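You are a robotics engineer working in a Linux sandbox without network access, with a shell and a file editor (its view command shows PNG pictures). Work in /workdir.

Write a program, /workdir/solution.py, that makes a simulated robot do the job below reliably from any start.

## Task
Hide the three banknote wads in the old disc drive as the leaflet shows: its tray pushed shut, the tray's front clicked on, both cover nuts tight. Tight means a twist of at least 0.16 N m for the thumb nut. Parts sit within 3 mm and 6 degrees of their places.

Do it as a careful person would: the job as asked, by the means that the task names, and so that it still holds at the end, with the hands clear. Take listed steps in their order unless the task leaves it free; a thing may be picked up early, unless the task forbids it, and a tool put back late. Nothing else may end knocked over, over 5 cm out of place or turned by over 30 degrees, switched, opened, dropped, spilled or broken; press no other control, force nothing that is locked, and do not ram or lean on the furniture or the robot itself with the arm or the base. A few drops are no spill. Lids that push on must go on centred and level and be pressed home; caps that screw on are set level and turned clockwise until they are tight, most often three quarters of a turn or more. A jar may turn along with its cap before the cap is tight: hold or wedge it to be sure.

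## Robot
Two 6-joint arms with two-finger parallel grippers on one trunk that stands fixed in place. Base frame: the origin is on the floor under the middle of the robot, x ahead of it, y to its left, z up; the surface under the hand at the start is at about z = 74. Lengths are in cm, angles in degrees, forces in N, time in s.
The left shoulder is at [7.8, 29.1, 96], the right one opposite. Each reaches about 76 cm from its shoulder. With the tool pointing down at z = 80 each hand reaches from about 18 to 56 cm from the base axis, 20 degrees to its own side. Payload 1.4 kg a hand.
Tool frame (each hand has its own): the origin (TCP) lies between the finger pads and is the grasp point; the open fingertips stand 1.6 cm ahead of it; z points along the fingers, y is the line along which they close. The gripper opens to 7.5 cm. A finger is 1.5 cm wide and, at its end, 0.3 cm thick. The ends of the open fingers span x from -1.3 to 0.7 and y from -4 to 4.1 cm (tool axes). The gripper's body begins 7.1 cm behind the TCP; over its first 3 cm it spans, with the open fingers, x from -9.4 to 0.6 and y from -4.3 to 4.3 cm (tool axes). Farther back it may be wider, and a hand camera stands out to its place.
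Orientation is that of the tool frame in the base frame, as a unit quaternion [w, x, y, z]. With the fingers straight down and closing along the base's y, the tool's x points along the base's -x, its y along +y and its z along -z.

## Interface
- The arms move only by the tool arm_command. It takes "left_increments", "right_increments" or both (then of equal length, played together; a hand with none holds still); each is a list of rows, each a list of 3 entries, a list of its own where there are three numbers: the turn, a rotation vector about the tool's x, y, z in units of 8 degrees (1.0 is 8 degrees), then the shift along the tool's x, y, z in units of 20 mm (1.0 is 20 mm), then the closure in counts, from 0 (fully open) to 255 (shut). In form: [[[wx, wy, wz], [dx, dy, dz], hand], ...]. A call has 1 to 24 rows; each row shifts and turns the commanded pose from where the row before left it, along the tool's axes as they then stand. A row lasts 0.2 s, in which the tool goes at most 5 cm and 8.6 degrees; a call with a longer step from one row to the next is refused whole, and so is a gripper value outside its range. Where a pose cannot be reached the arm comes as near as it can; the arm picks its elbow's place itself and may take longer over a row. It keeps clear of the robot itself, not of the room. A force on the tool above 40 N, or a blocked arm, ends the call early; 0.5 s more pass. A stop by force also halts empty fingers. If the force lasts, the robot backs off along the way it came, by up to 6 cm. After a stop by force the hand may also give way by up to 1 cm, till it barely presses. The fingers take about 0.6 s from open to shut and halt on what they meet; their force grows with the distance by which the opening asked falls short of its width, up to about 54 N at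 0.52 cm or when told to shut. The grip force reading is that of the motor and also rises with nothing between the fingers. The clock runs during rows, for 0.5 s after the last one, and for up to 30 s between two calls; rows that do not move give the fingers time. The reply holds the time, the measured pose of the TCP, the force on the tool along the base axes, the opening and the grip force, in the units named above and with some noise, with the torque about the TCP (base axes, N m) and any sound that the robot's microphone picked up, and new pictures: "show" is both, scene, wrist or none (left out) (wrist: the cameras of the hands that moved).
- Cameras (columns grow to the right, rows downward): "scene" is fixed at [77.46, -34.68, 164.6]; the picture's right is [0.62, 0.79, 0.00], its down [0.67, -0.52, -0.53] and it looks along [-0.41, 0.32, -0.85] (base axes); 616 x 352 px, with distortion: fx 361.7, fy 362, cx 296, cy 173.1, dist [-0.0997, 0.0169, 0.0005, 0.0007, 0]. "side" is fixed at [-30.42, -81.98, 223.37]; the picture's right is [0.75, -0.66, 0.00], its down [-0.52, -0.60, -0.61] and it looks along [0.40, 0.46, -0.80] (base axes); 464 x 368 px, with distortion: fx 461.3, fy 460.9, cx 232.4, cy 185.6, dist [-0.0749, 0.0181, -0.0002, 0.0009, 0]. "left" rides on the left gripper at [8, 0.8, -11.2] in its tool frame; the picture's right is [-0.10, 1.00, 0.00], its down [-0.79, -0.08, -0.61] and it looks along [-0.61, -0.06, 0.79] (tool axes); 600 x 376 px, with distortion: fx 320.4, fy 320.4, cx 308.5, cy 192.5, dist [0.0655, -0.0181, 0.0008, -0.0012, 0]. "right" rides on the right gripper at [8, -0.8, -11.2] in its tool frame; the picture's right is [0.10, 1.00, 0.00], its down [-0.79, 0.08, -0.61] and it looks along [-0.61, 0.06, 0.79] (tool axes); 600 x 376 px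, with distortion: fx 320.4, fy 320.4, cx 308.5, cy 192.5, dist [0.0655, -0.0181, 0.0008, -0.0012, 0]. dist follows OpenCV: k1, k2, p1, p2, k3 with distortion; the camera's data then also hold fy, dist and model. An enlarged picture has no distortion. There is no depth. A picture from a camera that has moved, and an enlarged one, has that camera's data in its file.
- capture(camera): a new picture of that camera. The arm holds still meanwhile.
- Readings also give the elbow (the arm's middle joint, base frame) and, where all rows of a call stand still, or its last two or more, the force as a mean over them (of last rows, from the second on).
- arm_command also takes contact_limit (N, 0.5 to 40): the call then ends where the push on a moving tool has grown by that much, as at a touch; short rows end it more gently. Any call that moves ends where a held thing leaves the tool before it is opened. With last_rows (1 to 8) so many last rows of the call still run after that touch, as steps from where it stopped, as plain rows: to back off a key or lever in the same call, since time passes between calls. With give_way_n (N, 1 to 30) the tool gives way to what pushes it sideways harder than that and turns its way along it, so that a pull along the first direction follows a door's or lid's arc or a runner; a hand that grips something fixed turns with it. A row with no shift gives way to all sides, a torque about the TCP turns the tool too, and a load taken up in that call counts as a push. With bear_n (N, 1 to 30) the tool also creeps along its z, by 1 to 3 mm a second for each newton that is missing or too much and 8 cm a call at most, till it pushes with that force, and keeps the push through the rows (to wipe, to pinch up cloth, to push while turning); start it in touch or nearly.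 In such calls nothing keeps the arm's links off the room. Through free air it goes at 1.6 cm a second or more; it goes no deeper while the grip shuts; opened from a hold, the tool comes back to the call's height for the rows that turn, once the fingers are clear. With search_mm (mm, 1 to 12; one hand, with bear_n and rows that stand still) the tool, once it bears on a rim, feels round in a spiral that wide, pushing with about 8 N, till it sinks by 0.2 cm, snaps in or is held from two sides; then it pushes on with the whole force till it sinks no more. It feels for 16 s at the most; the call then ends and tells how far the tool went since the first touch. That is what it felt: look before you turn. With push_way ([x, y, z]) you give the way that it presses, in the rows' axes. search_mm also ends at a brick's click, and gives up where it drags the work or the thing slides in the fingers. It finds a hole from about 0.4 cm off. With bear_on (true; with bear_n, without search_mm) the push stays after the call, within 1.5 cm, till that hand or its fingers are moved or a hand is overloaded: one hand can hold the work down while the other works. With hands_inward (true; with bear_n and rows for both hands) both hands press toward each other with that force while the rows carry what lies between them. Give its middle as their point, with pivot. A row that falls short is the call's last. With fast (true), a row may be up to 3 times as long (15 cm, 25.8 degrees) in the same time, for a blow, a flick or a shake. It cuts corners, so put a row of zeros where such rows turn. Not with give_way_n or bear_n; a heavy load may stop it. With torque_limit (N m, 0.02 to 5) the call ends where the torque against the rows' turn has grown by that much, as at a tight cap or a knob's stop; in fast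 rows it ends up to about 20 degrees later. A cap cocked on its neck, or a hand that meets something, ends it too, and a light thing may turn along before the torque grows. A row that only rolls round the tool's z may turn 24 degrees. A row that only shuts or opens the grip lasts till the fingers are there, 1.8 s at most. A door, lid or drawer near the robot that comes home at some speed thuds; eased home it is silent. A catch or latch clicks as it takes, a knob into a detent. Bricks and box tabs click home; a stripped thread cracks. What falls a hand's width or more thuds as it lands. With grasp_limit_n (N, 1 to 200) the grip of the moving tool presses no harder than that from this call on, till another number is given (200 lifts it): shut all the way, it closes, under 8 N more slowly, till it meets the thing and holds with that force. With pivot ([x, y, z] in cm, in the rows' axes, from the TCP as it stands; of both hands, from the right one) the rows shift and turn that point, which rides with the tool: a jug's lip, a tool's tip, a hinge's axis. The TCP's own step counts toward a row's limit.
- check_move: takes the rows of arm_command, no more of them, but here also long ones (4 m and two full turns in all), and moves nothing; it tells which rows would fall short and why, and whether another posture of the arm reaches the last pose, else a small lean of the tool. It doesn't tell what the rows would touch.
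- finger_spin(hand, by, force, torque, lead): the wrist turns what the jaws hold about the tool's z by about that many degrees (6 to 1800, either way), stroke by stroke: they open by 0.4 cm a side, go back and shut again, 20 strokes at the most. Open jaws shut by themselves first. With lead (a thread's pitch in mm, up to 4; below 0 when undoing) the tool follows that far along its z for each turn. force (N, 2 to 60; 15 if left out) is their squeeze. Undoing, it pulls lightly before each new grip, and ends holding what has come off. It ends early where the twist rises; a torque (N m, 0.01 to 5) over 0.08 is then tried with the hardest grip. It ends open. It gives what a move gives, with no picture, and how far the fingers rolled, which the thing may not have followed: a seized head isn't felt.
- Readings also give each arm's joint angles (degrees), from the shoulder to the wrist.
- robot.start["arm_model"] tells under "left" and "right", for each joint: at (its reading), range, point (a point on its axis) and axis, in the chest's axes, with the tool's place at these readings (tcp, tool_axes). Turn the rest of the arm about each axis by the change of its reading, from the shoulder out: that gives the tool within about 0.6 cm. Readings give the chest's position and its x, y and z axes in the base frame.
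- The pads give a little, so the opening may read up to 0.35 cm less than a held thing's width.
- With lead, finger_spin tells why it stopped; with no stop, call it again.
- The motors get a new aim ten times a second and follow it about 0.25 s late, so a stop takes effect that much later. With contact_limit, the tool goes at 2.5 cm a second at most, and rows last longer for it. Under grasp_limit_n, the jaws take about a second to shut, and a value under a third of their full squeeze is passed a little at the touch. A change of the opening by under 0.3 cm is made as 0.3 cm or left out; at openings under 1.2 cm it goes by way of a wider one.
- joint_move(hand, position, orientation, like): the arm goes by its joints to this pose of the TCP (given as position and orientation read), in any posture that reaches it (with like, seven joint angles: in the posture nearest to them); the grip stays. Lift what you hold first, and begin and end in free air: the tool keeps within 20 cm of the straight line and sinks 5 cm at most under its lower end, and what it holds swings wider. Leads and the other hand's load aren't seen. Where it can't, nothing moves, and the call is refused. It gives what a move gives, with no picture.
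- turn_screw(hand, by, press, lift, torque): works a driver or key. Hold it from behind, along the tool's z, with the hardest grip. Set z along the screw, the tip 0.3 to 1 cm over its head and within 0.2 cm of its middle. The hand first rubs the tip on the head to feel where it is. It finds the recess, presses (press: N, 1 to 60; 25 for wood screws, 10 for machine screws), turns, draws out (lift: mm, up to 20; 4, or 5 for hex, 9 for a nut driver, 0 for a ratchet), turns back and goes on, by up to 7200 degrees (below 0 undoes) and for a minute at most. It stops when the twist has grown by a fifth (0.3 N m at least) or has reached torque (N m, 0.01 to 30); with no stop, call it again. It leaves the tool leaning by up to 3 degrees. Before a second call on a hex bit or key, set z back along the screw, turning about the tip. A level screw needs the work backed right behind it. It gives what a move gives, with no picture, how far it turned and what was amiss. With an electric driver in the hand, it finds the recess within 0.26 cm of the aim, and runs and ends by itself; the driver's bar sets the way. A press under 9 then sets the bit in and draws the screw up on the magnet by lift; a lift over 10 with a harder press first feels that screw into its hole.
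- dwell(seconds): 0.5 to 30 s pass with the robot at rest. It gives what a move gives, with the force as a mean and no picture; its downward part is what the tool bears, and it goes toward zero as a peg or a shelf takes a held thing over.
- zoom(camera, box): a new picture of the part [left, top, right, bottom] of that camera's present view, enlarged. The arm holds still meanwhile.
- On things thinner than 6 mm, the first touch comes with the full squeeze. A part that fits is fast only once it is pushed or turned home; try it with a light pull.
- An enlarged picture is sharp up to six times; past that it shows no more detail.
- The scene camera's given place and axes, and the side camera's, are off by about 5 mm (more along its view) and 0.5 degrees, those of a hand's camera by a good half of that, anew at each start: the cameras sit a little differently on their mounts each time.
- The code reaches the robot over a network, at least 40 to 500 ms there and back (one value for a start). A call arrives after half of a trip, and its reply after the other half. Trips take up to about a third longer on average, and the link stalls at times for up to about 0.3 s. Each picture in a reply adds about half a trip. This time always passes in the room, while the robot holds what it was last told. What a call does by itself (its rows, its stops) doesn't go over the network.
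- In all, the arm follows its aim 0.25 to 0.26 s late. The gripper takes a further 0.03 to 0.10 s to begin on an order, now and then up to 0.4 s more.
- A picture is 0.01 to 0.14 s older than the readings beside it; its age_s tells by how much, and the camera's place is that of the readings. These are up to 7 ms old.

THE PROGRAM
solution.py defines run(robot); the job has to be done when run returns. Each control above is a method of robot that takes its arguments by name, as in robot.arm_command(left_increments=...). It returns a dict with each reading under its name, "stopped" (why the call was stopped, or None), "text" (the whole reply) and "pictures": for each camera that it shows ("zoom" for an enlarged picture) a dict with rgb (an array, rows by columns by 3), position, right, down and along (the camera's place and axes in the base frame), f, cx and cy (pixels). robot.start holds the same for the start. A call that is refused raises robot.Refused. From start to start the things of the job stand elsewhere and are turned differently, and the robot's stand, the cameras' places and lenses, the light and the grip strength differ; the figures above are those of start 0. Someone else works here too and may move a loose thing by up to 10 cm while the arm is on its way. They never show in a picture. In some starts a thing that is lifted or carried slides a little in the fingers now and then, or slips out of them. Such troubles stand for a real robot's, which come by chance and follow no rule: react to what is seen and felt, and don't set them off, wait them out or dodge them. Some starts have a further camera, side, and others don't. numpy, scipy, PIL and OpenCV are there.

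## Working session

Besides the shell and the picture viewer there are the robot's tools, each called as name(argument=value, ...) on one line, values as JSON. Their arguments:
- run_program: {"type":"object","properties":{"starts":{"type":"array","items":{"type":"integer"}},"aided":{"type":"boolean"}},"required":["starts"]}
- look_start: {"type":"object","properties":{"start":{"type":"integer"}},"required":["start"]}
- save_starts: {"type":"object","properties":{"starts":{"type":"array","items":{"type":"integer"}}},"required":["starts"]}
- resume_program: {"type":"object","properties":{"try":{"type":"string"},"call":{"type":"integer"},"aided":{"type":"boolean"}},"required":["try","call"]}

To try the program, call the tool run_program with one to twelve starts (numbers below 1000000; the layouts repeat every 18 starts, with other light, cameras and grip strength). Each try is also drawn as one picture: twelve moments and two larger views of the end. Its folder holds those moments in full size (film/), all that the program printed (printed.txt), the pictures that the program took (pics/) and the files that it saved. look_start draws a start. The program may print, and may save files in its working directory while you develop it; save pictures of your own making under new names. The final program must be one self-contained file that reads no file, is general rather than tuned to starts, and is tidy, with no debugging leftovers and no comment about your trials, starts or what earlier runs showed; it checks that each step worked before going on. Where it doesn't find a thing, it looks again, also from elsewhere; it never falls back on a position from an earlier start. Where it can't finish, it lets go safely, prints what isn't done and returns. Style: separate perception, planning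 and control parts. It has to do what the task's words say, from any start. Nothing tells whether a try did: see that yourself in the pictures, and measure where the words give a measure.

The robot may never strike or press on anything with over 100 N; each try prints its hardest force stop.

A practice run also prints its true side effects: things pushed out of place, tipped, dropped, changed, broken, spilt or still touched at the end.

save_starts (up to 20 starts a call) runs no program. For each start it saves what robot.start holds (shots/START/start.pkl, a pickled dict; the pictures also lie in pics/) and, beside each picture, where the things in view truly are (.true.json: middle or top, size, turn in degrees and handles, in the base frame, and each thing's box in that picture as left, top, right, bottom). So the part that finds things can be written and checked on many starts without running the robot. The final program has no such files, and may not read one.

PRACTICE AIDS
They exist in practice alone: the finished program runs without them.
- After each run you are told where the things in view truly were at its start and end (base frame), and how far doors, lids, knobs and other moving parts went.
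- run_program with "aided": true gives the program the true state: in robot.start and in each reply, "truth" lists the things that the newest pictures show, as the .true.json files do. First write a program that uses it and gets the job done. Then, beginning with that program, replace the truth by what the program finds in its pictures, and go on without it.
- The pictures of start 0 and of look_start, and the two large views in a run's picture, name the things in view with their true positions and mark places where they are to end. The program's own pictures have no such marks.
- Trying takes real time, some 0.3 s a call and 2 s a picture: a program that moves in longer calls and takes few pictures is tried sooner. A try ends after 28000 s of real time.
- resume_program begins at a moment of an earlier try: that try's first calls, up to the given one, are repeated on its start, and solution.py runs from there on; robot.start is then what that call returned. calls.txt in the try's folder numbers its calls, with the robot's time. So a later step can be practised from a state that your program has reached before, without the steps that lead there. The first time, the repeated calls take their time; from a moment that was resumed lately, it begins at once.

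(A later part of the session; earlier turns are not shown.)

```bash
cd /workdir && ls -la . src exp && cat build.sh && wc -l src/*.py && cat src/a_base.py src/b_shape.py
```

```text
.:
total 268
drwxr-xr-x 10 agent agent  4096 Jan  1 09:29 .
drwxr-xr-x 22 root  root   4096 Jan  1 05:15 ..
-rw-r--r--  1 agent agent  2687 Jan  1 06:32 P.json
-rw-r--r--  1 agent agent   821 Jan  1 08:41 an1.py
-rw-r--r--  1 agent agent  1014 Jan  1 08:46 an2.py
-rw-r--r--  1 agent agent   803 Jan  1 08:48 an3.py
-rw-r--r--  1 agent agent   837 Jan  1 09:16 an4.py
-rw-r--r--  1 agent agent   593 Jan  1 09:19 an5.py
-rw-r--r--  1 agent agent   491 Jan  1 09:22 an6.py
-rw-r--r--  1 agent agent   419 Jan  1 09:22 an7.py
-rw-r--r--  1 agent agent  1511 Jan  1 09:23 an8.py
-rwxr-xr-x  1 agent agent   208 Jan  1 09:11 build.sh
-rw-r--r--  1 agent agent  2289 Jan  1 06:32 calib1.py
-rw-r--r--  1 agent agent  5656 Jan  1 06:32 calib2.py
-rw-r--r--  1 agent agent  2217 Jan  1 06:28 calib3.py
-rw-r--r--  1 agent agent  1949 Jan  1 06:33 calib4.py
-rw-r--r--  1 agent agent 23115 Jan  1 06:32 cams.pkl
-rw-r--r--  1 agent agent  1246 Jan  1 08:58 dev.py
drwxr-xr-x  2 agent agent  4096 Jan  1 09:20 exp
-rw-r--r--  1 agent agent   288 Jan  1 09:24 fric.npy
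-rw-r--r--  1 agent agent  2843 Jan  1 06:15 lib0.py
-rw-r--r--  1 agent agent   440 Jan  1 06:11 mont.py
-rw-r--r--  1 agent agent 10044 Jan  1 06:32 objs.pkl
drwxr-xr-x  4 agent agent  4096 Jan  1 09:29 old
drwxr-xr-x  2 agent agent  4096 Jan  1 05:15 pics
-rw-r--r--  1 agent agent   987 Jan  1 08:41 plot.py
-rw-r--r--  1 agent agent  4579 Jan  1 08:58 pmodel.py
drwxr-xr-x 17 agent agent  4096 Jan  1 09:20 runs
drwxr-xr-x 20 agent agent  4096 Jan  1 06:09 shots
-rw-r--r--  1 agent agent   748 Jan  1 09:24 sim1.py
-rw-r--r--  1 agent agent  1321 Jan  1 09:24 sim2.py
-rw-r--r--  1 agent agent 53500 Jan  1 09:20 solution.py
drwxr-xr-x  2 agent agent  4096 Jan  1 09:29 src
drwxr-xr-x  3 agent agent  4096 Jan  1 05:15 start0
-rw-r--r--  1 agent agent 11941 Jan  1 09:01 startviews.pkl
-rw-r--r--  1 agent agent   651 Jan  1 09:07 t_dbg.py
-rw-r--r--  1 agent agent  1478 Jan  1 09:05 t_find.py
-rw-r--r--  1 agent agent   621 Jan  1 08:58 t_mount.py
-rw-r--r--  1 agent agent  1497 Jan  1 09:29 t_plan.py
-rw-r--r--  1 agent agent  1769 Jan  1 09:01 t_reg.py
drwxr-xr-x  2 agent agent  4096 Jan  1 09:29 v
-rw-r--r--  1 agent agent  1679 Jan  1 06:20 vw.py

exp:
total 28
drwxr-xr-x  2 agent agent 4096 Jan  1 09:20 .
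drwxr-xr-x 10 agent agent 4096 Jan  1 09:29 ..
-rw-r--r--  1 agent agent  750 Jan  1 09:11 debug.py
-rw-r--r--  1 agent agent 1741 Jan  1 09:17 fric.py
-rw-r--r--  1 agent agent 1337 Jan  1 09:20 fric2.py
-rw-r--r--  1 agent agent 1658 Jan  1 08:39 sysid.py
-rw-r--r--  1 agent agent 2849 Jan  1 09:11 touch.py

src:
total 92
drwxr-xr-x  2 agent agent  4096 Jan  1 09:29 .
drwxr-xr-x 10 agent agent  4096 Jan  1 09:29 ..
-rw-r--r--  1 agent agent  3170 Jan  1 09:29 a_base.py
-rw-r--r--  1 agent agent  5886 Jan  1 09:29 b_shape.py
-rw-r--r--  1 agent agent  9732 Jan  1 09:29 c_models.py
-rw-r--r--  1 agent agent 17645 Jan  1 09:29 d_track.py
-rw-r--r--  1 agent agent  3088 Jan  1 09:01 e_filter.py
-rw-r--r--  1 agent agent 14210 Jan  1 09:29 f_find.py
-rw-r--r--  1 agent agent  8246 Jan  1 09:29 g_plan.py
-rw-r--r--  1 agent agent  6130 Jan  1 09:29 h_arm.py
#!/bin/bash
# build.sh [experiment files]: solution.py = src + extra files
cd /workdir && cat src/*.py "$@" > solution.py && python3 -c "import ast;ast.parse(open('solution.py').read())" && wc -l solution.py
  118 src/a_base.py
   98 src/b_shape.py
  154 src/c_models.py
  331 src/d_track.py
   59 src/e_filter.py
  267 src/f_find.py
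  146 src/g_plan.py
  133 src/h_arm.py
 1306 total
"""Hides three banknote wads in an old disc drive and closes it up, step by step as the leaflet shows.

Parts of this file: geometry, models, perception, planning, control, the job.
Lengths are in cm and angles in degrees. The world frame has its origin on the parts board under the middle of
the drive; y runs from the tray to the studs and z points up.
"""
import itertools

import cv2
import numpy as np
from scipy.spatial.transform import Rotation


# ======================================================================================================================
# Geometry
# ======================================================================================================================

UP = np.array([0.0, 0.0, 1.0])
DOWN = np.diag([-1.0, 1.0, -1.0])
SIDES = (-1, 1)
CORNERS = list(itertools.product(SIDES, SIDES))


def turn(x=0.0, y=0.0, z=0.0):
    return cv2.Rodrigues(np.radians([x, y, z]).astype(float))[0]


def turn_vector(R):
    return np.degrees(Rotation.from_matrix(R).as_rotvec())


def pose(p=(0, 0, 0), R=None):
    T = np.eye(4)
    T[:3, 3] = p
    if R is not None:
        T[:3, :3] = R
    return T


def flat_pose(x, y, z, yaw=0.0):
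    return pose((x, y, z), turn(z=yaw))


def inverse(T):
    return pose(-T[:3, :3].T @ T[:3, 3], T[:3, :3].T)


def apply(T, points):
    return np.asarray(points, float) @ T[:3, :3].T + T[:3, 3]


def moved(T, twist):
    """T after a small shift and turn along its own axes."""
    return T @ pose(twist[:3], turn(*twist[3:]))


def twist_between(A, B):
    D = inverse(A) @ B
    return np.r_[D[:3, 3], turn_vector(D[:3, :3])]


def shifted(T, by):
    return pose(by) @ T


def raised(T, by):
    return shifted(T, UP * by)


def offset_between(A, B):
    """Shift and turn from A to B along the world's axes."""
    return np.r_[B[:3, 3] - A[:3, 3], turn_vector(B[:3, :3] @ A[:3, :3].T)]


def line(A, B, stride=1.5):
    """Poses on the straight way from A to B, without A."""
    twist = twist_between(A, B)
    count = int(max(np.linalg.norm(twist[:3]), np.linalg.norm(twist[3:]) / 3) / stride) + 1
    return [moved(A, twist * (k + 1) / count) for k in range(count)]


def unit(v):
    return v / np.maximum(np.linalg.norm(v, axis=-1, keepdims=True), 1e-9)


def wrap(angle, period=360.0):
    return (angle + period / 2) % period - period / 2


def yaw_of(T):
    """Heading of a thing, taken from its y axis."""
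    return np.degrees(np.arctan2(-T[0, 1], T[1, 1]))


def tilt_of(T):
    return np.degrees(np.arccos(np.clip(T[2, 2], -1, 1)))


def spread(shift, angle):
    """Covariance of a twist with these standard deviations."""
    return np.diag(np.r_[np.broadcast_to(shift, 3), np.broadcast_to(angle, 3)] ** 2.0)


def adjoint(T):
    """Maps a twist along the axes of T to the same motion along the axes of T's parent."""
    A = np.zeros((6, 6))
    A[:3, :3] = A[3:, 3:] = T[:3, :3]
    A[:3, 3:] = np.radians(np.cross(T[:3, 3], T[:3, :3].T).T)
    return A


def grid(*axes):
    return np.stack(np.meshgrid(*axes, indexing="ij"), -1).reshape(-1, len(axes))


def steps(reach, step):
    count = int(np.ceil(reach / step))
    return np.arange(-count, count + 1) * step

# ======================================================================================================================
# Models
# ======================================================================================================================

BLACK, STEEL, BRIGHT = (36, 37, 38), (135, 138, 142), (200, 203, 206)
BLUE, WOOD, TABLE = (66, 94, 130), (180, 138, 88), (142, 144, 148)
BEIGE, WHITE, BRASS = (172, 168, 160), (215, 212, 200), (150, 112, 36)
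GREEN, NOTE_GREEN, NOTE_YELLOW = (42, 112, 70), (130, 165, 110), (195, 200, 155)


class Shape:
    """Coloured boxes and upright cylinders, less upright bores."""

    def __init__(self, boxes=(), cylinders=(), bores=()):
        self.low = np.array([[min(r) for r in b[:3]] for b in boxes], float).reshape(-1, 3)
        self.high = np.array([[max(r) for r in b[:3]] for b in boxes], float).reshape(-1, 3)
        self.cylinders = np.array([(x, y, r, *z) for x, y, r, z, _ in cylinders], float).reshape(-1, 5)
        self.bores = np.array([(x, y, r, *z) for x, y, r, z in bores], float).reshape(-1, 5)
        self.colours = np.array([part[-1] for part in (*boxes, *cylinders)], float)
        self._sample_edges()
        self.corners = grid(*np.c_[self.points.min(0), self.points.max(0)])

    def _sample_edges(self):
        rows, axes = [], np.eye(3)
        for low, high in zip(self.low, self.high):
            size, middle = high - low, (high + low) / 2
            for along in range(3):
                if size[along] < 0.25:
                    continue
                a, b = (along + 1) % 3, (along + 2) % 3
                count = int(np.clip(np.sqrt(size[along]) * 5 - 1.4, 1, 60) + size[along] / 2)
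                for sa, sb, t in itertools.product((-1, 1), (-1, 1), (np.arange(count) + 1) / (count + 1) - 0.5):
                    point = middle + size * (axes[along] * t + (axes[a] * sa + axes[b] * sb) / 2)
                    rows.append((point, axes[along] * size[along] / count, axes[a] * sa, axes[b] * sb))
        for rings, side in ((self.cylinders, 1), (self.bores, -1)):
            for x, y, r, z0, z1 in rings:
                count = int(np.sqrt(r) * 8) * 4
                for angle in np.arange(count) * 2 * np.pi / count:
                    out = np.array([np.cos(angle), np.sin(angle), 0])
                    for z, cap in ((z0, -UP), (z1, UP)):
                        rows.append(((x, y, z) + out * r, np.cross(UP, out) * 2 * np.pi * r / count, out * side, cap))
        self.points, self.strides, self.face_a, self.face_b = (np.array(column, float) for column in zip(*rows))

    def outline(self, eye):
        """Points on the outline of each part as seen from eye, the stride along it and the way out of the part."""
        sight = eye - self.points
        facing_a, facing_b = (sight * self.face_a).sum(1) > 0, (sight * self.face_b).sum(1) > 0
        keep = facing_a != facing_b
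        points, strides, outs = [self.points[keep]], [self.strides[keep]], [(self.face_a + self.face_b)[keep]]
        for x, y, r, z0, z1 in self.cylinders:
            toward = eye[:2] - (x, y)
            if z1 - z0 > 0.35 and np.hypot(*toward) > 1.5 * r:
                count = int((z1 - z0) / 0.25)
                for side in (-1, 1):
                    angle = np.arctan2(toward[1], toward[0]) + side * np.arccos(r / np.hypot(*toward))
                    out = np.array([np.cos(angle), np.sin(angle), 0])
                    points.append((x, y, 0) + out * r + np.outer(np.linspace(z0, z1, count + 2)[1:-1], UP))
                    strides.append(np.tile(UP * 0.25, (count, 1)))
                    outs.append(np.tile(out, (count, 1)))
        return np.vstack(points), np.vstack(strides), np.vstack(outs)

    @staticmethod
    def _through_rings(rings, eye, rays):
        offset = (eye[:2] - rings[:, :2]).astype(np.float32)
        a = (rays[:, :2] ** 2).sum(1)[:, None] + 1e-12
        b = rays[:, :2] @ offset.T
        square = b * b - a * ((offset ** 2).sum(1) - rings[:, 2] ** 2)
        root = np.sqrt(np.maximum(square, 0))
        z0, z1 = (rings[:, 3] - eye[2]) / rays[:, 2:], (rings[:, 4] - eye[2]) / rays[:, 2:]
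        enter = np.maximum((-b - root) / a, np.minimum(z0, z1))
        return np.where(square > 0, enter, np.inf), np.minimum((-b + root) / a, np.maximum(z0, z1))

    def cast(self, eye, rays):
        """Distance to the first surface along each ray, and its colour."""
        rays = np.where(abs(rays) < 1e-7, 1e-7, rays).astype(np.float32)
        enter, leave = -np.inf, np.inf
        for axis in range(3):
            a = np.float32(self.low[:, axis] - eye[axis]) / rays[:, axis, None]
            b = np.float32(self.high[:, axis] - eye[axis]) / rays[:, axis, None]
            enter, leave = np.maximum(enter, np.minimum(a, b)), np.minimum(leave, np.maximum(a, b))
        rings = self._through_rings(self.cylinders, eye, rays)
        enter, leave = np.hstack([enter, rings[0]]), np.hstack([leave, rings[1]])
        for start, end in zip(*(t.T[:, :, None] for t in self._through_rings(self.bores, eye, rays))):
            enter = np.where((enter > start - 1e-3) & (enter < end), end + 1e-3, enter)
        depth = np.where((enter < leave) & (enter > 0), enter, np.inf)
        return depth.min(1), self.colours[depth.argmin(1)]

    def distance(self, points):
        """Signed distance from each point to the shape, measured along the axes."""
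        def to_rings(rings):
            aside = np.linalg.norm(points[:, None, :2] - rings[:, :2], axis=2) - rings[:, 2]
            return np.maximum(aside, np.maximum(rings[:, 3] - points[:, 2:], points[:, 2:] - rings[:, 4]))

        to_boxes = np.maximum(self.low - points[:, None], points[:, None] - self.high).max(2)
        nearest = np.hstack([to_boxes, to_rings(self.cylinders)]).min(1)
        return np.maximum(nearest, -to_rings(self.bores + (0, 0, 0, 0, 9)).min(1, initial=np.inf))
```

```bash
cd /workdir && cat src/c_models.py src/d_track.py
```

```text
def brackets(y, half, arm, thickness, z, colour):
    """Four corner brackets round a pocket with these half sizes."""
    boxes = []
    for a, b in CORNERS:
        inner, outer = np.array(half) * (a, b), np.add(half, thickness) * (a, b)
        boxes.append(((inner[0], outer[0]), (y + inner[1] - b * arm, y + outer[1]), z, colour))
        boxes.append(((inner[0] - a * arm, inner[0]), (y + inner[1], y + outer[1]), z, colour))
    return boxes


def wall(x, y):
    return [(x, y, (0, 4.12), STEEL), (x, y, (4.12, 4.14), BRIGHT)]


def wad(half_x, half_y, height, colour):
    return Shape([((-half_x, half_x), (-half_y, half_y), (0, height), colour)])


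TABLE_TOP, BOARD_THICKNESS = 74.0, 0.8
BOARD_X, BOARD_Y = (-18.48, 11.48), (-43.0, 37.0)
POCKETS, STUDS, STUD_TOP = (-4.4, 2.6), [(-5.2, 8.7), (5.2, 8.7)], 5.1
TRAY_TRAVEL, TRAY_MIDDLE, TRAY_FACE = 12.5, -3.12, -10.0

BOARD = Shape([(BOARD_X, BOARD_Y, (-BOARD_THICKNESS, -0.02), WOOD),
               (np.add(BOARD_X, (0.56, -0.56)), np.add(BOARD_Y, (0.56, -0.56)), (-0.1, 0), BLUE),
               *(((a * 7.35, a * 8.15), (b * 7.6, b * 10.05), (0, 0.8), WOOD) for a, b in CORNERS),
               *(((a * 5.4, a * 8.15), (b * 10.05, b * 10.85), (0, 0.8), WOOD) for a, b in CORNERS)])
DRIVE = Shape([((-7.3, 7.3), (-10, 10), (0, 0.26), STEEL), *wall((-7.3, 7.3), (9.73, 10)),
               *(box for a in SIDES for box in wall((a * 7.03, a * 7.3), (-10, 10))),
               *(((a * 6.23, a * 7.03), (-9.9, 4.2), (2.47, 2.72), BLACK) for a in SIDES),
               *(box for y in POCKETS for box in brackets(y, (3.36, 2.66), 1.2, 0.25, (0.26, 0.81), BLACK))],
              [*((a * 4.8, y, 0.49, (0.26, 1.5), BLACK) for a in SIDES for y in (-7.8, 6.6)),
               (-4.8, 6.6, 0.2, (1.5, 2.0), BLACK), (4.8, -7.8, 0.2, (1.5, 2.0), BLACK),
               *((x, y, 0.68, (0.26, 4.2), BLACK) for x, y in STUDS),
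               *((x, y, 0.29, (4.2, STUD_TOP), BRIGHT) for x, y in STUDS)])
TRAY = Shape([((-6.39, 6.39), (TRAY_FACE, 3.77), (2.82, 3.64), BLACK),
              ((-4, 4), (-10.9, TRAY_FACE), (2.84, 3.04), BLACK)],
             [(a * 3.0, -10.55, 0.21, (3.04, 3.85), BLACK) for a in SIDES], [(0, TRAY_MIDDLE, 6.13, (3.0, 3.64))])
TRAY_BED = Shape(brackets(TRAY_MIDDLE, (3.33, 2.62), 0.97, 0.25, (3.05, 3.35), BLACK),
                 [(0, TRAY_MIDDLE, 5.6, (3.02, 3.05), BEIGE)])
THICK_WAD = wad(3.22, 2.52, 1.03, NOTE_GREEN)
SLIM_WAD = wad(3.18, 2.51, 0.58, NOTE_YELLOW)
CARD = Shape([((-5.6, 5.6), (-8, 8), (0, 0.17), GREEN),
              *(((a * 0.8, a * 2.8), (-a * 3.81, -a * 5.81), (0.17, 0.33), BLACK) for a in SIDES),
              *(((a * 3.53, a * 4.19), (a * 3.04, a * 5.59), (0.17, 0.56), WHITE) for a in SIDES)],
             [(0, 0, 1.4, (0.17, 1.1), GREEN), (0, 0, 1.4, (1.1, 1.12), BRIGHT)],
             [(a * 4.8, -a * 7.2, 0.3, (0, 0.17)) for a in SIDES])
COVER = Shape([((-7.56, 7.56), (-10.12, 10.12), (1.2, 1.4), BEIGE), ((-0.91, 0.91), (-4.04, 4.29), (1.4, 2.58), BLACK),
               *(((a * 7.35, a * 7.56), (-10.12, 10.12), (0, 1.2), BEIGE) for a in SIDES),
               ((-7.56, 7.56), (9.91, 10.12), (0, 1.2), BEIGE)],
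              bores=[(x, 8.59, 0.41, (1.2, 1.4)) for x, _ in STUDS])
FRONT = Shape([((0.45, 0.6), (-7.15, 7.15), (-0.76, 0.76), BLACK), ((-0.6, 0.45), (-4.12, 4.12), (-0.4, 0.76), BLACK),
               *(((-0.6, 0.45), (a * 4.12, a * 7.15), (-0.76, 0.76), BLACK) for a in SIDES),
               ((0.6, 0.61), (-6, 6), (-0.11, 0.11), BRIGHT)],
              bores=[(-0.1, a * 3.0, 0.31, (-0.76, 0.76)) for a in SIDES])
NUT = Shape(cylinders=[(0, 0, 1.15, (0, 1.38), (90, 72, 30)), (0, 0, 1.15, (1.38, 1.4), BRASS),
                       (0, 0, 0.33, (1.4, 1.403), BLACK)])
UPRIGHT, UPSIDE_DOWN = pose((0, 0, 0.76)), pose((0, 0, 0.76), turn(y=180))
FACE_UP, FACE_DOWN = pose((0, 0, 0.6), turn(y=-90)), pose((0, 0, 0.6), turn(y=90))
GROUND = Shape([((-300, 300), (-300, 300), (-1.0, -0.9), BLUE)])

# A finger in tool axes, with y counted outward from its pad: its outline seen from the hand's camera, and
# cross sections given as z, front x, back x and thickness.
FINGER_OUTLINE = np.array([(0.7, 2.42, -5.4), (0.68, 0.74, -1.35), (0.64, 0.27, 1.4), (0.64, 0, 1.4),
                           (-0.46, 0, 1.4), (-1.72, 0, 0.01), (-2.55, 0.06, -0.9), (-4.12, 0.17, -2.7)])
FINGER_SECTIONS = np.array([(1.53, 0.64, -0.46, 0.27), (-1.35, 0.68, -2.95, 0.74), (-5.4, 0.7, -7.2, 2.42),
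                            (-7.1, 0.7, -9.4, 3.0)])
HAND_POINTS = np.vstack([grid((-9.4, -4.4, 0.6), (-4.3, 0, 4.3), (-7.1, -10.1)),
                         grid((6.0,), (-3, 0, 3), (-12.5,)), grid((10.0,), (-3, 0, 3), (-9.5, -12.5))])
PAD_MIDDLE, CAMERA_PLACE = np.array([0.0, 0.0, 1.1]), np.array([8.0, 0.0, -11.2])
WIDEST = 7.49


def finger_points(opening, side, heights):
    """Corners of one finger's cross sections at these places along the tool."""
    front, back, thickness = (np.interp(-heights, -FINGER_SECTIONS[:, 0], column) for column in FINGER_SECTIONS.T[1:])
    return np.vstack([np.c_[back + (front - back) * share, side * (opening / 2 + thickness * out), heights]
                      for share in (0, 0.5, 1) for out in (0, 1)])


def gripper_points(opening):
    heights = np.r_[FINGER_SECTIONS[0, 0] - np.arange(10) * 0.5, -4.2, -5.4]
    return np.vstack([*(finger_points(opening, side, heights) for side in SIDES), HAND_POINTS])


class Kinematics:
    """One arm: a turning base, three parallel joints and two wrist joints whose axes cross."""

    def __init__(self, model, chest):
        self.used = [k for k, (low, high) in enumerate(model["range"]) if high > low]
        self.limits = np.array(model["range"])[self.used]
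        self.zero = np.array(model["at"])[self.used]
        self.axes = unit(np.array(model["axis"])[self.used]) @ chest[:3, :3].T
        self.points = apply(chest, np.array(model["point"])[self.used])
        self.tool = chest @ pose(model["tcp"], Rotation.from_matrix(np.transpose(model["tool_axes"])).as_matrix())
        straight = np.r_[self.zero[:4], self.limits[4].mean(), self.zero[5]]
        (self.tool, self.axes, self.points), self.zero = self.chain(straight), straight
        self.wrist = self.points[5] + self.axes[5] * ((self.points[4] - self.points[5]) @ self.axes[5])
        self.out = np.cross(self.axes[1], UP)
        links = np.diff(np.vstack([self.points[:4], self.wrist]), axis=0)
        self.links = links @ self.out - 1j * links[:, 2]
        self.straight_elbow = self.zero[2] - np.degrees(np.angle(self.links[2] / self.links[1]))

    def chain(self, joints):
        """The tool's pose, the joints' axes and a point on each, for one posture or an array of them."""
        angles = np.radians(joints - self.zero)
        turns = Rotation.from_rotvec((self.axes * angles[..., None]).reshape(-1, 3)).as_matrix()
        links = np.zeros((*angles.shape, 4, 4))
        links[..., :3, :3], links[..., 3, 3] = turns.reshape(*angles.shape, 3, 3), 1
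        links[..., :3, 3] = self.points - np.einsum("...ij,...j->...i", links[..., :3, :3], self.points)
        for k in range(1, 6):
            links[..., k, :, :] = links[..., k - 1, :, :] @ links[..., k, :, :]
        axes, points = (np.einsum("...ij,...j->...i", links[..., :3, :3], v) for v in (self.axes, self.points))
        return links[..., 5, :, :] @ self.tool, axes, points + links[..., :3, 3]

    def forward(self, joints):
        return self.chain(joints)[0]

    def jacobian(self, joints):
        """The tool's twist, along its own axes, for one degree of each joint."""
        tool, axes, points = self.chain(joints)
        return np.vstack([tool[:3, :3].T @ np.radians(np.cross(axes, tool[:3, 3] - points)).T, tool[:3, :3].T @ axes.T])

    def solve(self, tool):
        """Joint angles for one tool pose or an array of them; a pose out of reach gets a straight elbow."""
        motion = tool.reshape(-1, 4, 4) @ inverse(self.tool)
        wrist = motion[:, :3, :3] @ self.wrist + motion[:, :3, 3] - self.points[0]
        base = np.arctan2(wrist @ np.cross(self.axes[0], self.out), wrist @ self.out)
        frame = self.axes[[4, 1, 5]]
        rest = Rotation.from_rotvec(-base[:, None] * self.axes[0]).as_matrix() @ motion[:, :3, :3]
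        pitch, swing, roll = Rotation.from_matrix(frame @ rest @ frame.T).as_euler("YXZ").T
        offset, upper, fore, hand = self.links
        span = np.hypot(wrist[:, 0], wrist[:, 1]) - 1j * wrist[:, 2] - offset - hand * np.exp(1j * pitch)
        cosine = (abs(span) ** 2 - abs(upper) ** 2 - abs(fore) ** 2) / (2 * abs(upper * fore))
        elbow = np.arccos(np.clip(cosine, -1, 1)) - np.angle(fore / upper)
        shoulder = np.angle(span / (upper + fore * np.exp(1j * elbow)))
        joints = self.zero + np.degrees(np.c_[base, shoulder, elbow, pitch - shoulder - elbow, swing, roll])
        middle = self.limits.mean(1)
        return (middle + wrap(joints - middle)).reshape(*tool.shape[:-2], 6)

    def room(self, joints):
        """How far, in degrees, the postures are from each joint's limit or from a straight elbow."""
        low = np.where(np.arange(6) == 2, self.straight_elbow + 14, self.limits[:, 0])
        return np.minimum(joints - low, self.limits[:, 1] - joints)

    def weight_torques(self, joints):
        """Rough torques (N m) of the links' weights about the joints."""
        tool, axes, points = self.chain(joints)
        masses = ((1, 1.2, points[..., 1:3, :].mean(-2)), (2, 1.0, points[..., 2:4, :].mean(-2)),
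                  (3, 0.4, points[..., 3, :]), (5, 1.0, tool[..., :3, :] @ (-4.4, 0, -13, 1)))
        return sum(0.0981 * mass * (np.cross(centre[..., None, :] - points, -UP) * axes).sum(-1) * (np.arange(6) <= link)
                   for link, mass, centre in masses)


# ======================================================================================================================
# Perception
# ======================================================================================================================

class Body:
    """A shape with a pose, in the world or (when held) in the hand. With a spread, a fit may move it."""

    def __init__(self, shape, place=None, spread=None, held=False):
        self.shape, self.spread, self.held = shape, spread, held
        self.pose = np.eye(4) if place is None else place
        self.match, self.seen, self.doubt = 0.0, 0.0, spread

    @property
    def evidence(self):
        return (self.match - 0.45) * self.seen

    def corners(self):
        return apply(self.pose, self.shape.corners)

    def edges(self, view, scene):
        """The outline points that the view should show, with the colour step expected across each."""
        to_camera = view.to_camera(self)
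        points, strides, outs = self.shape.outline(inverse(to_camera)[:3, 3])
        local = apply(to_camera, points)
        shown = (local[:, 2] > 3) & view.shows(view.pixels(local))
        local, points, strides, outs = local[shown], points[shown], strides[shown], outs[shown]
        rays = unit(local)
        across = unit(np.cross(rays, strides @ to_camera[:3, :3].T))
        across *= np.sign((across * (outs @ to_camera[:3, :3].T)).sum(1, keepdims=True))
        probes = [rays + across * offset / view.focal[0] for offset in (-0.064, -1.3, 1.3)]
        depth, colour = view.cast(scene, unit(np.vstack(probes)))
        on_edge, inside, outside = colour.reshape(3, -1, 3)
        contrast = (outside - inside) / (outside + inside + 30)
        keep = abs(depth[:len(rays)] - np.linalg.norm(local, axis=1)) < 0.12
        keep &= (np.linalg.norm(contrast, axis=1) > 0.13) & (abs(on_edge - inside).sum(1) < 1)
        grey = contrast.mean(1, keepdims=True)
        coloured = np.linalg.norm(contrast - grey, axis=1, keepdims=True) > 0.7 * abs(grey)
        return Edges(self, points[keep], strides[keep], outs[keep], unit(contrast - 0.85 * grey * coloured)[keep])


class Fingers(Body):
    """The two dark fingers, as the camera of their own hand sees them."""

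    def __init__(self, opening, spread):
        super().__init__(None, None, spread, held=True)
        self.opening = opening

    def edges(self, view, scene):
        points, strides, outs = [], [], []
        for side in SIDES:
            outline = (FINGER_OUTLINE + (0, self.opening / 2, 0)) * (1, side, 1)
            for start, end in zip(outline, outline[1:]):
                count = max(1, int(np.linalg.norm(end - start) / 0.2))
                for share in (np.arange(count) + 0.5) / count:
                    points.append(start + (end - start) * share)
                    strides.append((end - start) / count * 2)
                    outs.append(side * unit(np.cross(points[-1] - view.mount[:3, 3], end - start)))
        return Edges(self, np.array(points), np.array(strides), np.array(outs), unit(np.ones((len(points), 3))))


class View:
    """One picture, freed of distortion, and the pose of what carries the camera."""

    def __init__(self, picture, carrier, mount=None):
        self.focal = np.array([picture["f"], picture.get("fy", picture["f"])])
        self.centre = np.array([picture["cx"], picture["cy"]])
        self.rgb = picture["rgb"].astype(np.float32)
        self.usable = np.ones(self.rgb.shape[:2], np.uint8)
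        if picture.get("dist") is not None:
            lens = np.array([[self.focal[0], 0, self.centre[0]], [0, self.focal[1], self.centre[1]], [0, 0, 1]])
            source = cv2.initUndistortRectifyMap(lens, np.array(picture["dist"]), None, lens,
                                                 self.usable.shape[::-1], cv2.CV_32FC1)
            self.rgb = cv2.remap(self.rgb, *source, cv2.INTER_CUBIC, borderMode=cv2.BORDER_REPLICATE)
            self.usable = cv2.erode(cv2.remap(self.usable, *source, cv2.INTER_NEAREST), np.ones((5, 5)))
        self.smooth = cv2.GaussianBlur(np.maximum(self.rgb, 0), (0, 0), 0.7)
        self.carrier, self.mount = carrier, np.eye(4) if mount is None else mount
        self.doubt, self.maps, self.smaller = None, None, {}

    @property
    def camera(self):
        return self.carrier @ self.mount

    def reduced(self, factor):
        """The same view with fewer pixels."""
        if factor <= 1:
            return self
        if factor not in self.smaller:
            height, width = np.array(self.usable.shape) // factor
            rgb, usable = (cv2.resize(image[:height * factor, :width * factor], (width, height),
                                      interpolation=cv2.INTER_AREA) for image in (self.rgb, self.usable))
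            (f, fy), (cx, cy) = self.focal / factor, (self.centre + 0.5) / factor - 0.5
            self.smaller[factor] = View({"rgb": rgb, "f": f, "fy": fy, "cx": cx, "cy": cy}, self.carrier, self.mount)
            self.smaller[factor].usable = usable
        self.smaller[factor].carrier = self.carrier
        return self.smaller[factor]

    def pixels(self, local):
        return np.clip(local[..., :2] / np.maximum(local[..., 2:], 1e-3), -3, 3) * self.focal + self.centre

    def to_camera(self, body):
        return inverse(self.mount if body.held else self.camera) @ body.pose

    def sample(self, pixels):
        return cv2.remap(self.smooth, pixels.astype(np.float32), None, cv2.INTER_LINEAR)

    def shows(self, pixels):
        column, row = np.round(pixels[..., 0]).astype(int), np.round(pixels[..., 1]).astype(int)
        height, width = self.usable.shape
        inside = (column > 1) & (column < width - 2) & (row > 1) & (row < height - 2)
        return inside & (self.usable[row * inside, column * inside] > 0)

    def share_shown(self, body):
        return self.shows(self.pixels(apply(self.to_camera(body), body.shape.points))).mean()

    def hide(self, local, margin):
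        """Marks the hull of these points (camera axes) as not usable."""
        hull = cv2.convexHull(np.round(self.pixels(local)).astype(np.int32))
        cv2.fillConvexPoly(self.usable, hull, 0)
        cv2.polylines(self.usable, [hull], True, 0, max(1, int(2 * margin * self.focal[0] / 320)))

    def hide_gripper(self, opening):
        back = inverse(self.mount)
        for side, k in itertools.product(SIDES, range(len(FINGER_SECTIONS) - 1)):
            self.hide(apply(back, finger_points(opening, side, FINGER_SECTIONS[k:k + 2, 0])), 2.5)
        self.hide(apply(back, grid((-9.4, 0.6), (-9, 9), (-5.8, -12))), 2.5)

    def cast(self, bodies, rays):
        depth, colour = np.full(len(rays), np.inf), np.tile(np.array(TABLE, float), (len(rays), 1))
        for body in bodies:
            back = inverse(self.to_camera(body))
            distance, found = body.shape.cast(back[:3, 3], rays @ back[:3, :3].T)
            nearer = distance < depth
            depth[nearer], colour[nearer] = distance[nearer], found[nearer]
        return depth, colour

    def colours(self, body, points, scene):
        """The colours at these points of a body, and which of the points can be seen."""
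        local = apply(self.to_camera(body), points)
        pixels = self.pixels(local)
        free = self.cast(scene, unit(local))[0] > np.linalg.norm(local, axis=1) - 0.15
        return self.sample(pixels[None])[0], self.shows(pixels) & free

    def scan(self, edges, shifts):
        """How well the edges fit, at a coarse scale, after each of these shifts (camera axes)."""
        self.maps = self.maps or EdgeMaps(self)
        total, weights = np.zeros(len(shifts), np.float32), 5.0
        for e in edges:
            _, normals, weight = e.in_picture(self)
            for k, point in enumerate(apply(self.to_camera(e.body), e.points)):
                total += self.maps.strength(self.pixels(point + shifts), normals[k], e.contrast[k]) * weight[k]
            weights += weight.sum()
        return total / weights


class EdgeMaps:
    """For each direction and colour step, how strong an edge lies near each place of a view."""

    CELL, UNSEEN = 3, 0.08

    def __init__(self, view):
        self.usable, self.maps = view.usable > 0, {}
        level = cv2.blur(view.smooth, (7, 7)) + 15
        self.slopes = [cv2.Sobel(view.smooth, cv2.CV_32F, *way) / 4 / level for way in ((1, 0), (0, 1))]

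    def strength(self, pixels, normal, contrast):
        key = (round(np.arctan2(normal[1], normal[0]) * 8 / np.pi) % 16, *np.round(contrast * 2.2))
        if key not in self.maps:
            gx, gy = (cv2.transform(slope, np.float32([unit(np.array(key[1:]))])) for slope in self.slopes)
            c, s = np.float32([np.cos(key[0] * np.pi / 8), np.sin(key[0] * np.pi / 8)])
            strength = np.maximum(gx * c + gy * s - 1.5 * abs(gy * c - gx * s) - 0.03, 0)
            strength = np.where(self.usable, strength / (strength + 0.12), np.float32(self.UNSEEN))
            strength = cv2.blur(cv2.dilate(strength, np.ones((self.CELL, self.CELL))), (self.CELL, self.CELL))
            self.maps[key] = np.pad(strength[1::self.CELL, 1::self.CELL], 1, constant_values=self.UNSEEN)
        coarse = self.maps[key]
        cells = np.clip((pixels + 0.5) / self.CELL + 1, 0, np.subtract(coarse.shape[::-1], 1)).astype(int)
        return coarse[cells[:, 1], cells[:, 0]]


class Edges:
    """Outline points of a body, each with the stride to the next, the way out and the colour step that way."""

    def __init__(self, body, points, strides, outs, contrast):
        self.body, self.points, self.strides, self.outs, self.contrast = body, points, strides, outs, contrast

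    def thinned(self, count):
        keep = slice(None, None, len(self.points) // count + 1)
        return Edges(self.body, self.points[keep], self.strides[keep] * keep.step, self.outs[keep], self.contrast[keep])

    def in_picture(self, view):
        """Pixels, outward normals and weights of the points."""
        to_camera = view.to_camera(self.body)
        pixels = view.pixels(apply(to_camera, self.points))
        along = (view.pixels(apply(to_camera, self.points + self.strides * 0.1)) - pixels) * 10
        normals = unit(along[:, ::-1] * (1, -1))
        out = view.pixels(apply(to_camera, self.points + self.outs * 0.01)) - pixels
        normals *= np.where((out * normals).sum(1, keepdims=True) < 0, -1, 1)
        return pixels, normals, np.minimum(1.0, np.linalg.norm(along, axis=1) / 6)

    def search(self, view, reach):
        """Finds the edge across each point. Returns the found pixels, the normals and a weight for each."""
        pixels, normals, weights = self.in_picture(view)
        if not len(pixels):
            return pixels, normals, weights
        span = np.arange(-int(2 * reach) - 3, int(2 * reach) + 4)
        line = pixels[:, None] + normals[:, None] * span[:, None]
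        sideways = normals[:, None, ::-1] * (1.2, -1.2)
        profile = sum(view.sample(line + sideways * k) for k in (-1, 0, 1)) / 3
        level = cv2.blur(profile, (9, 1), borderType=cv2.BORDER_REPLICATE)[:, 1:-1] + 15
        slope = (profile[:, 2:] - profile[:, :-2]) * view.shows(line)[:, 1:-1, None]
        sharp = (slope * self.contrast[:, None]).sum(2)
        strength = (slope / level * self.contrast[:, None]).sum(2)[:, 1:-1]
        left, middle, right = sharp[:, :-2], sharp[:, 1:-1], sharp[:, 2:]
        peak = (middle >= left) & (middle > right) & (strength > 0.05) & (middle > 4)
        score = peak * strength / (strength * peak + 0.25) * np.exp(-0.5 * (span[2:-2] / reach) ** 2)
        best = (np.arange(len(pixels)), score.argmax(1))
        offset = span[2:-2][best[1]] + (right - left)[best] / np.maximum(2 * (2 * middle - left - right)[best], 1e-6)
        found = peak[best] * np.minimum(1.0, strength[best] / 0.2)
        return pixels + normals * (offset * peak[best])[:, None], normals, weights * found


def track(view, bodies, carrier_spread, reaches=(8, 5, 3, 2, 1.5), others=(), expected=None):
    """Fits the camera's carrier and all movable bodies to the edges in a view; others only hide things.

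    expected holds the poses that the spreads refer to, carrier first, if the fit is to begin elsewhere.
    """
    scene = [body for body in (*bodies, *others) if body.shape is not None]
    movable = [body for body in bodies if body.spread is not None]
    expected = expected or [view.carrier] + [body.pose for body in movable]
    weights = [np.linalg.inv(s) for s in [carrier_spread] + [body.spread for body in movable]]
    size = 6 * len(expected)
    for number, reach in enumerate(reaches):
        if number % 2 == 0:
            edges = [body.edges(view, scene) for body in bodies]
        found = [e.search(view, reach) for e in edges]
        for softness in (1.0, 0.6, 0.4):
            H, g = np.zeros((size, size)), np.zeros(size)
            for k, now in enumerate([view.carrier] + [body.pose for body in movable]):
                H[6 * k:6 * k + 6, 6 * k:6 * k + 6] = weights[k]
                g[6 * k:6 * k + 6] = weights[k] @ twist_between(now, expected[k])
            for e, (targets, normals, weight) in zip(edges, found):
                to_camera = view.to_camera(e.body)
                local = apply(to_camera, e.points)
                miss = ((targets - view.pixels(local)) * normals).sum(1)
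                pull = normals * view.focal / local[:, 2:]
                pull = np.c_[pull, -(pull * local[:, :2]).sum(1) / local[:, 2]]
                in_camera = np.c_[pull, np.radians(np.cross(local, pull))]
                J = np.zeros((len(miss), size))
                if not e.body.held:
                    J[:, :6] = -in_camera @ adjoint(inverse(view.mount))
                if e.body.spread is not None:
                    k = 6 * movable.index(e.body) + 6
                    J[:, k:k + 6] = in_camera @ adjoint(to_camera)
                weight = weight / (1 + (miss / (reach * softness)) ** 2) ** 2 / (1.0 + 0.4 * reach) ** 2
                H += J.T @ (J * weight[:, None])
                g += J.T @ (miss * weight)
            step = np.linalg.solve(H, g)
            view.carrier = moved(view.carrier, step[:6])
            for k, body in enumerate(movable, 1):
                body.pose = moved(body.pose, step[6 * k:6 * k + 6])
    doubt = np.linalg.inv(H)
    view.doubt = doubt[:6, :6]
    for k, body in enumerate(movable, 1):
        body.doubt = doubt[6 * k:6 * k + 6, 6 * k:6 * k + 6]
    for e, (targets, normals, weight) in zip(edges, found):
        pixels, _, full = e.in_picture(view)
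        close = np.exp(-0.5 * (((targets - pixels) * normals).sum(1) / (0.6 + view.focal[0] / 800)) ** 2)
        e.body.seen = full.sum()
        e.body.match = (weight * close).sum() / (full.sum() + 2)
    return overall_match(bodies)


def overall_match(bodies):
    return sum(body.match * body.seen for body in bodies) / (sum(body.seen for body in bodies) + 5)


def peaks(scores, places, count, apart):
    """Indices of the best scores whose places lie apart from each other."""
    found, scores = [], np.array(scores, float)
    while len(found) < count and scores.max() > 0:
        found.append(scores.argmax())
        scores[np.linalg.norm(places - places[found[-1]], axis=1) < apart] = 0
    return found


def register(view, bodies, carrier_spread, reach, turns, others=(), heights=(-0.6, 0.6), coarse=1, tries=4):
    """Like track, for a camera whose pose is only roughly known: searches over turns and shifts first."""
    prior, places = view.carrier, [body.pose for body in bodies]
    expected = [prior] + [body.pose for body in bodies if body.spread is not None]
    small = view.reduced(coarse)
    edges = [body.edges(small, [*bodies, *others]) for body in bodies if not body.held]
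    points = np.vstack([apply(e.body.pose, e.points) for e in edges])
    if len(points) < 10:
        return 0.0
    middle = np.median(points, axis=0)
    step = 3 * np.linalg.norm(middle - view.camera[:3, 3]) / small.focal[0]
    shifts = grid(steps(reach, step), steps(reach, step), heights)
    guesses = []
    for angle in turns:
        small.carrier = pose(middle, turn(z=angle)) @ pose(-middle) @ prior
        scores = small.scan(edges, -shifts @ small.camera[:3, :3])
        guesses += [(scores[k], shifted(small.carrier, shifts[k])) for k in peaks(scores, shifts[:, :2], 2, 2.5 * step)]

    def fit(on, guess, reaches):
        on.carrier = guess
        for body, place in zip(bodies, places):
            body.pose = place
        return track(on, bodies, carrier_spread, reaches, others, expected), on.carrier

    fits = [fit(small, guess, (7, 5, 3, 2)) for _, guess in sorted(guesses, key=lambda g: -g[0])[:tries]]
    return fit(view, max(fits, key=lambda f: f[0])[1], (5, 3, 2, 1.5))[0]


def camera_pose(picture):
    axes = np.c_[picture["right"], picture["down"], picture["along"]]
    return pose(picture["position"], Rotation.from_matrix(axes).as_matrix())


def find_mount(picture, mount, opening):
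    """The camera's true place on the hand, from where it sees the fingers, and how well they match."""
    view = View(picture, np.eye(4), mount)
    fingers = Fingers(opening, spread(0.5, 0.35))
    shifts = grid(steps(1.1, 0.1), steps(1.1, 0.1), steps(1.4, 0.2))
    scores = view.scan([fingers.edges(view, [])], shifts)
    fits = []
    for k in peaks(scores, shifts, 3, 0.35):
        fingers.pose = pose(mount[:3, :3] @ shifts[k])
        match = track(view, [fingers], spread(1, 1), (5, 3, 2, 1.5), expected=[view.carrier, np.eye(4)])
        fits.append((inverse(fingers.pose) @ mount, match))
    return max(fits, key=lambda f: f[1])
```

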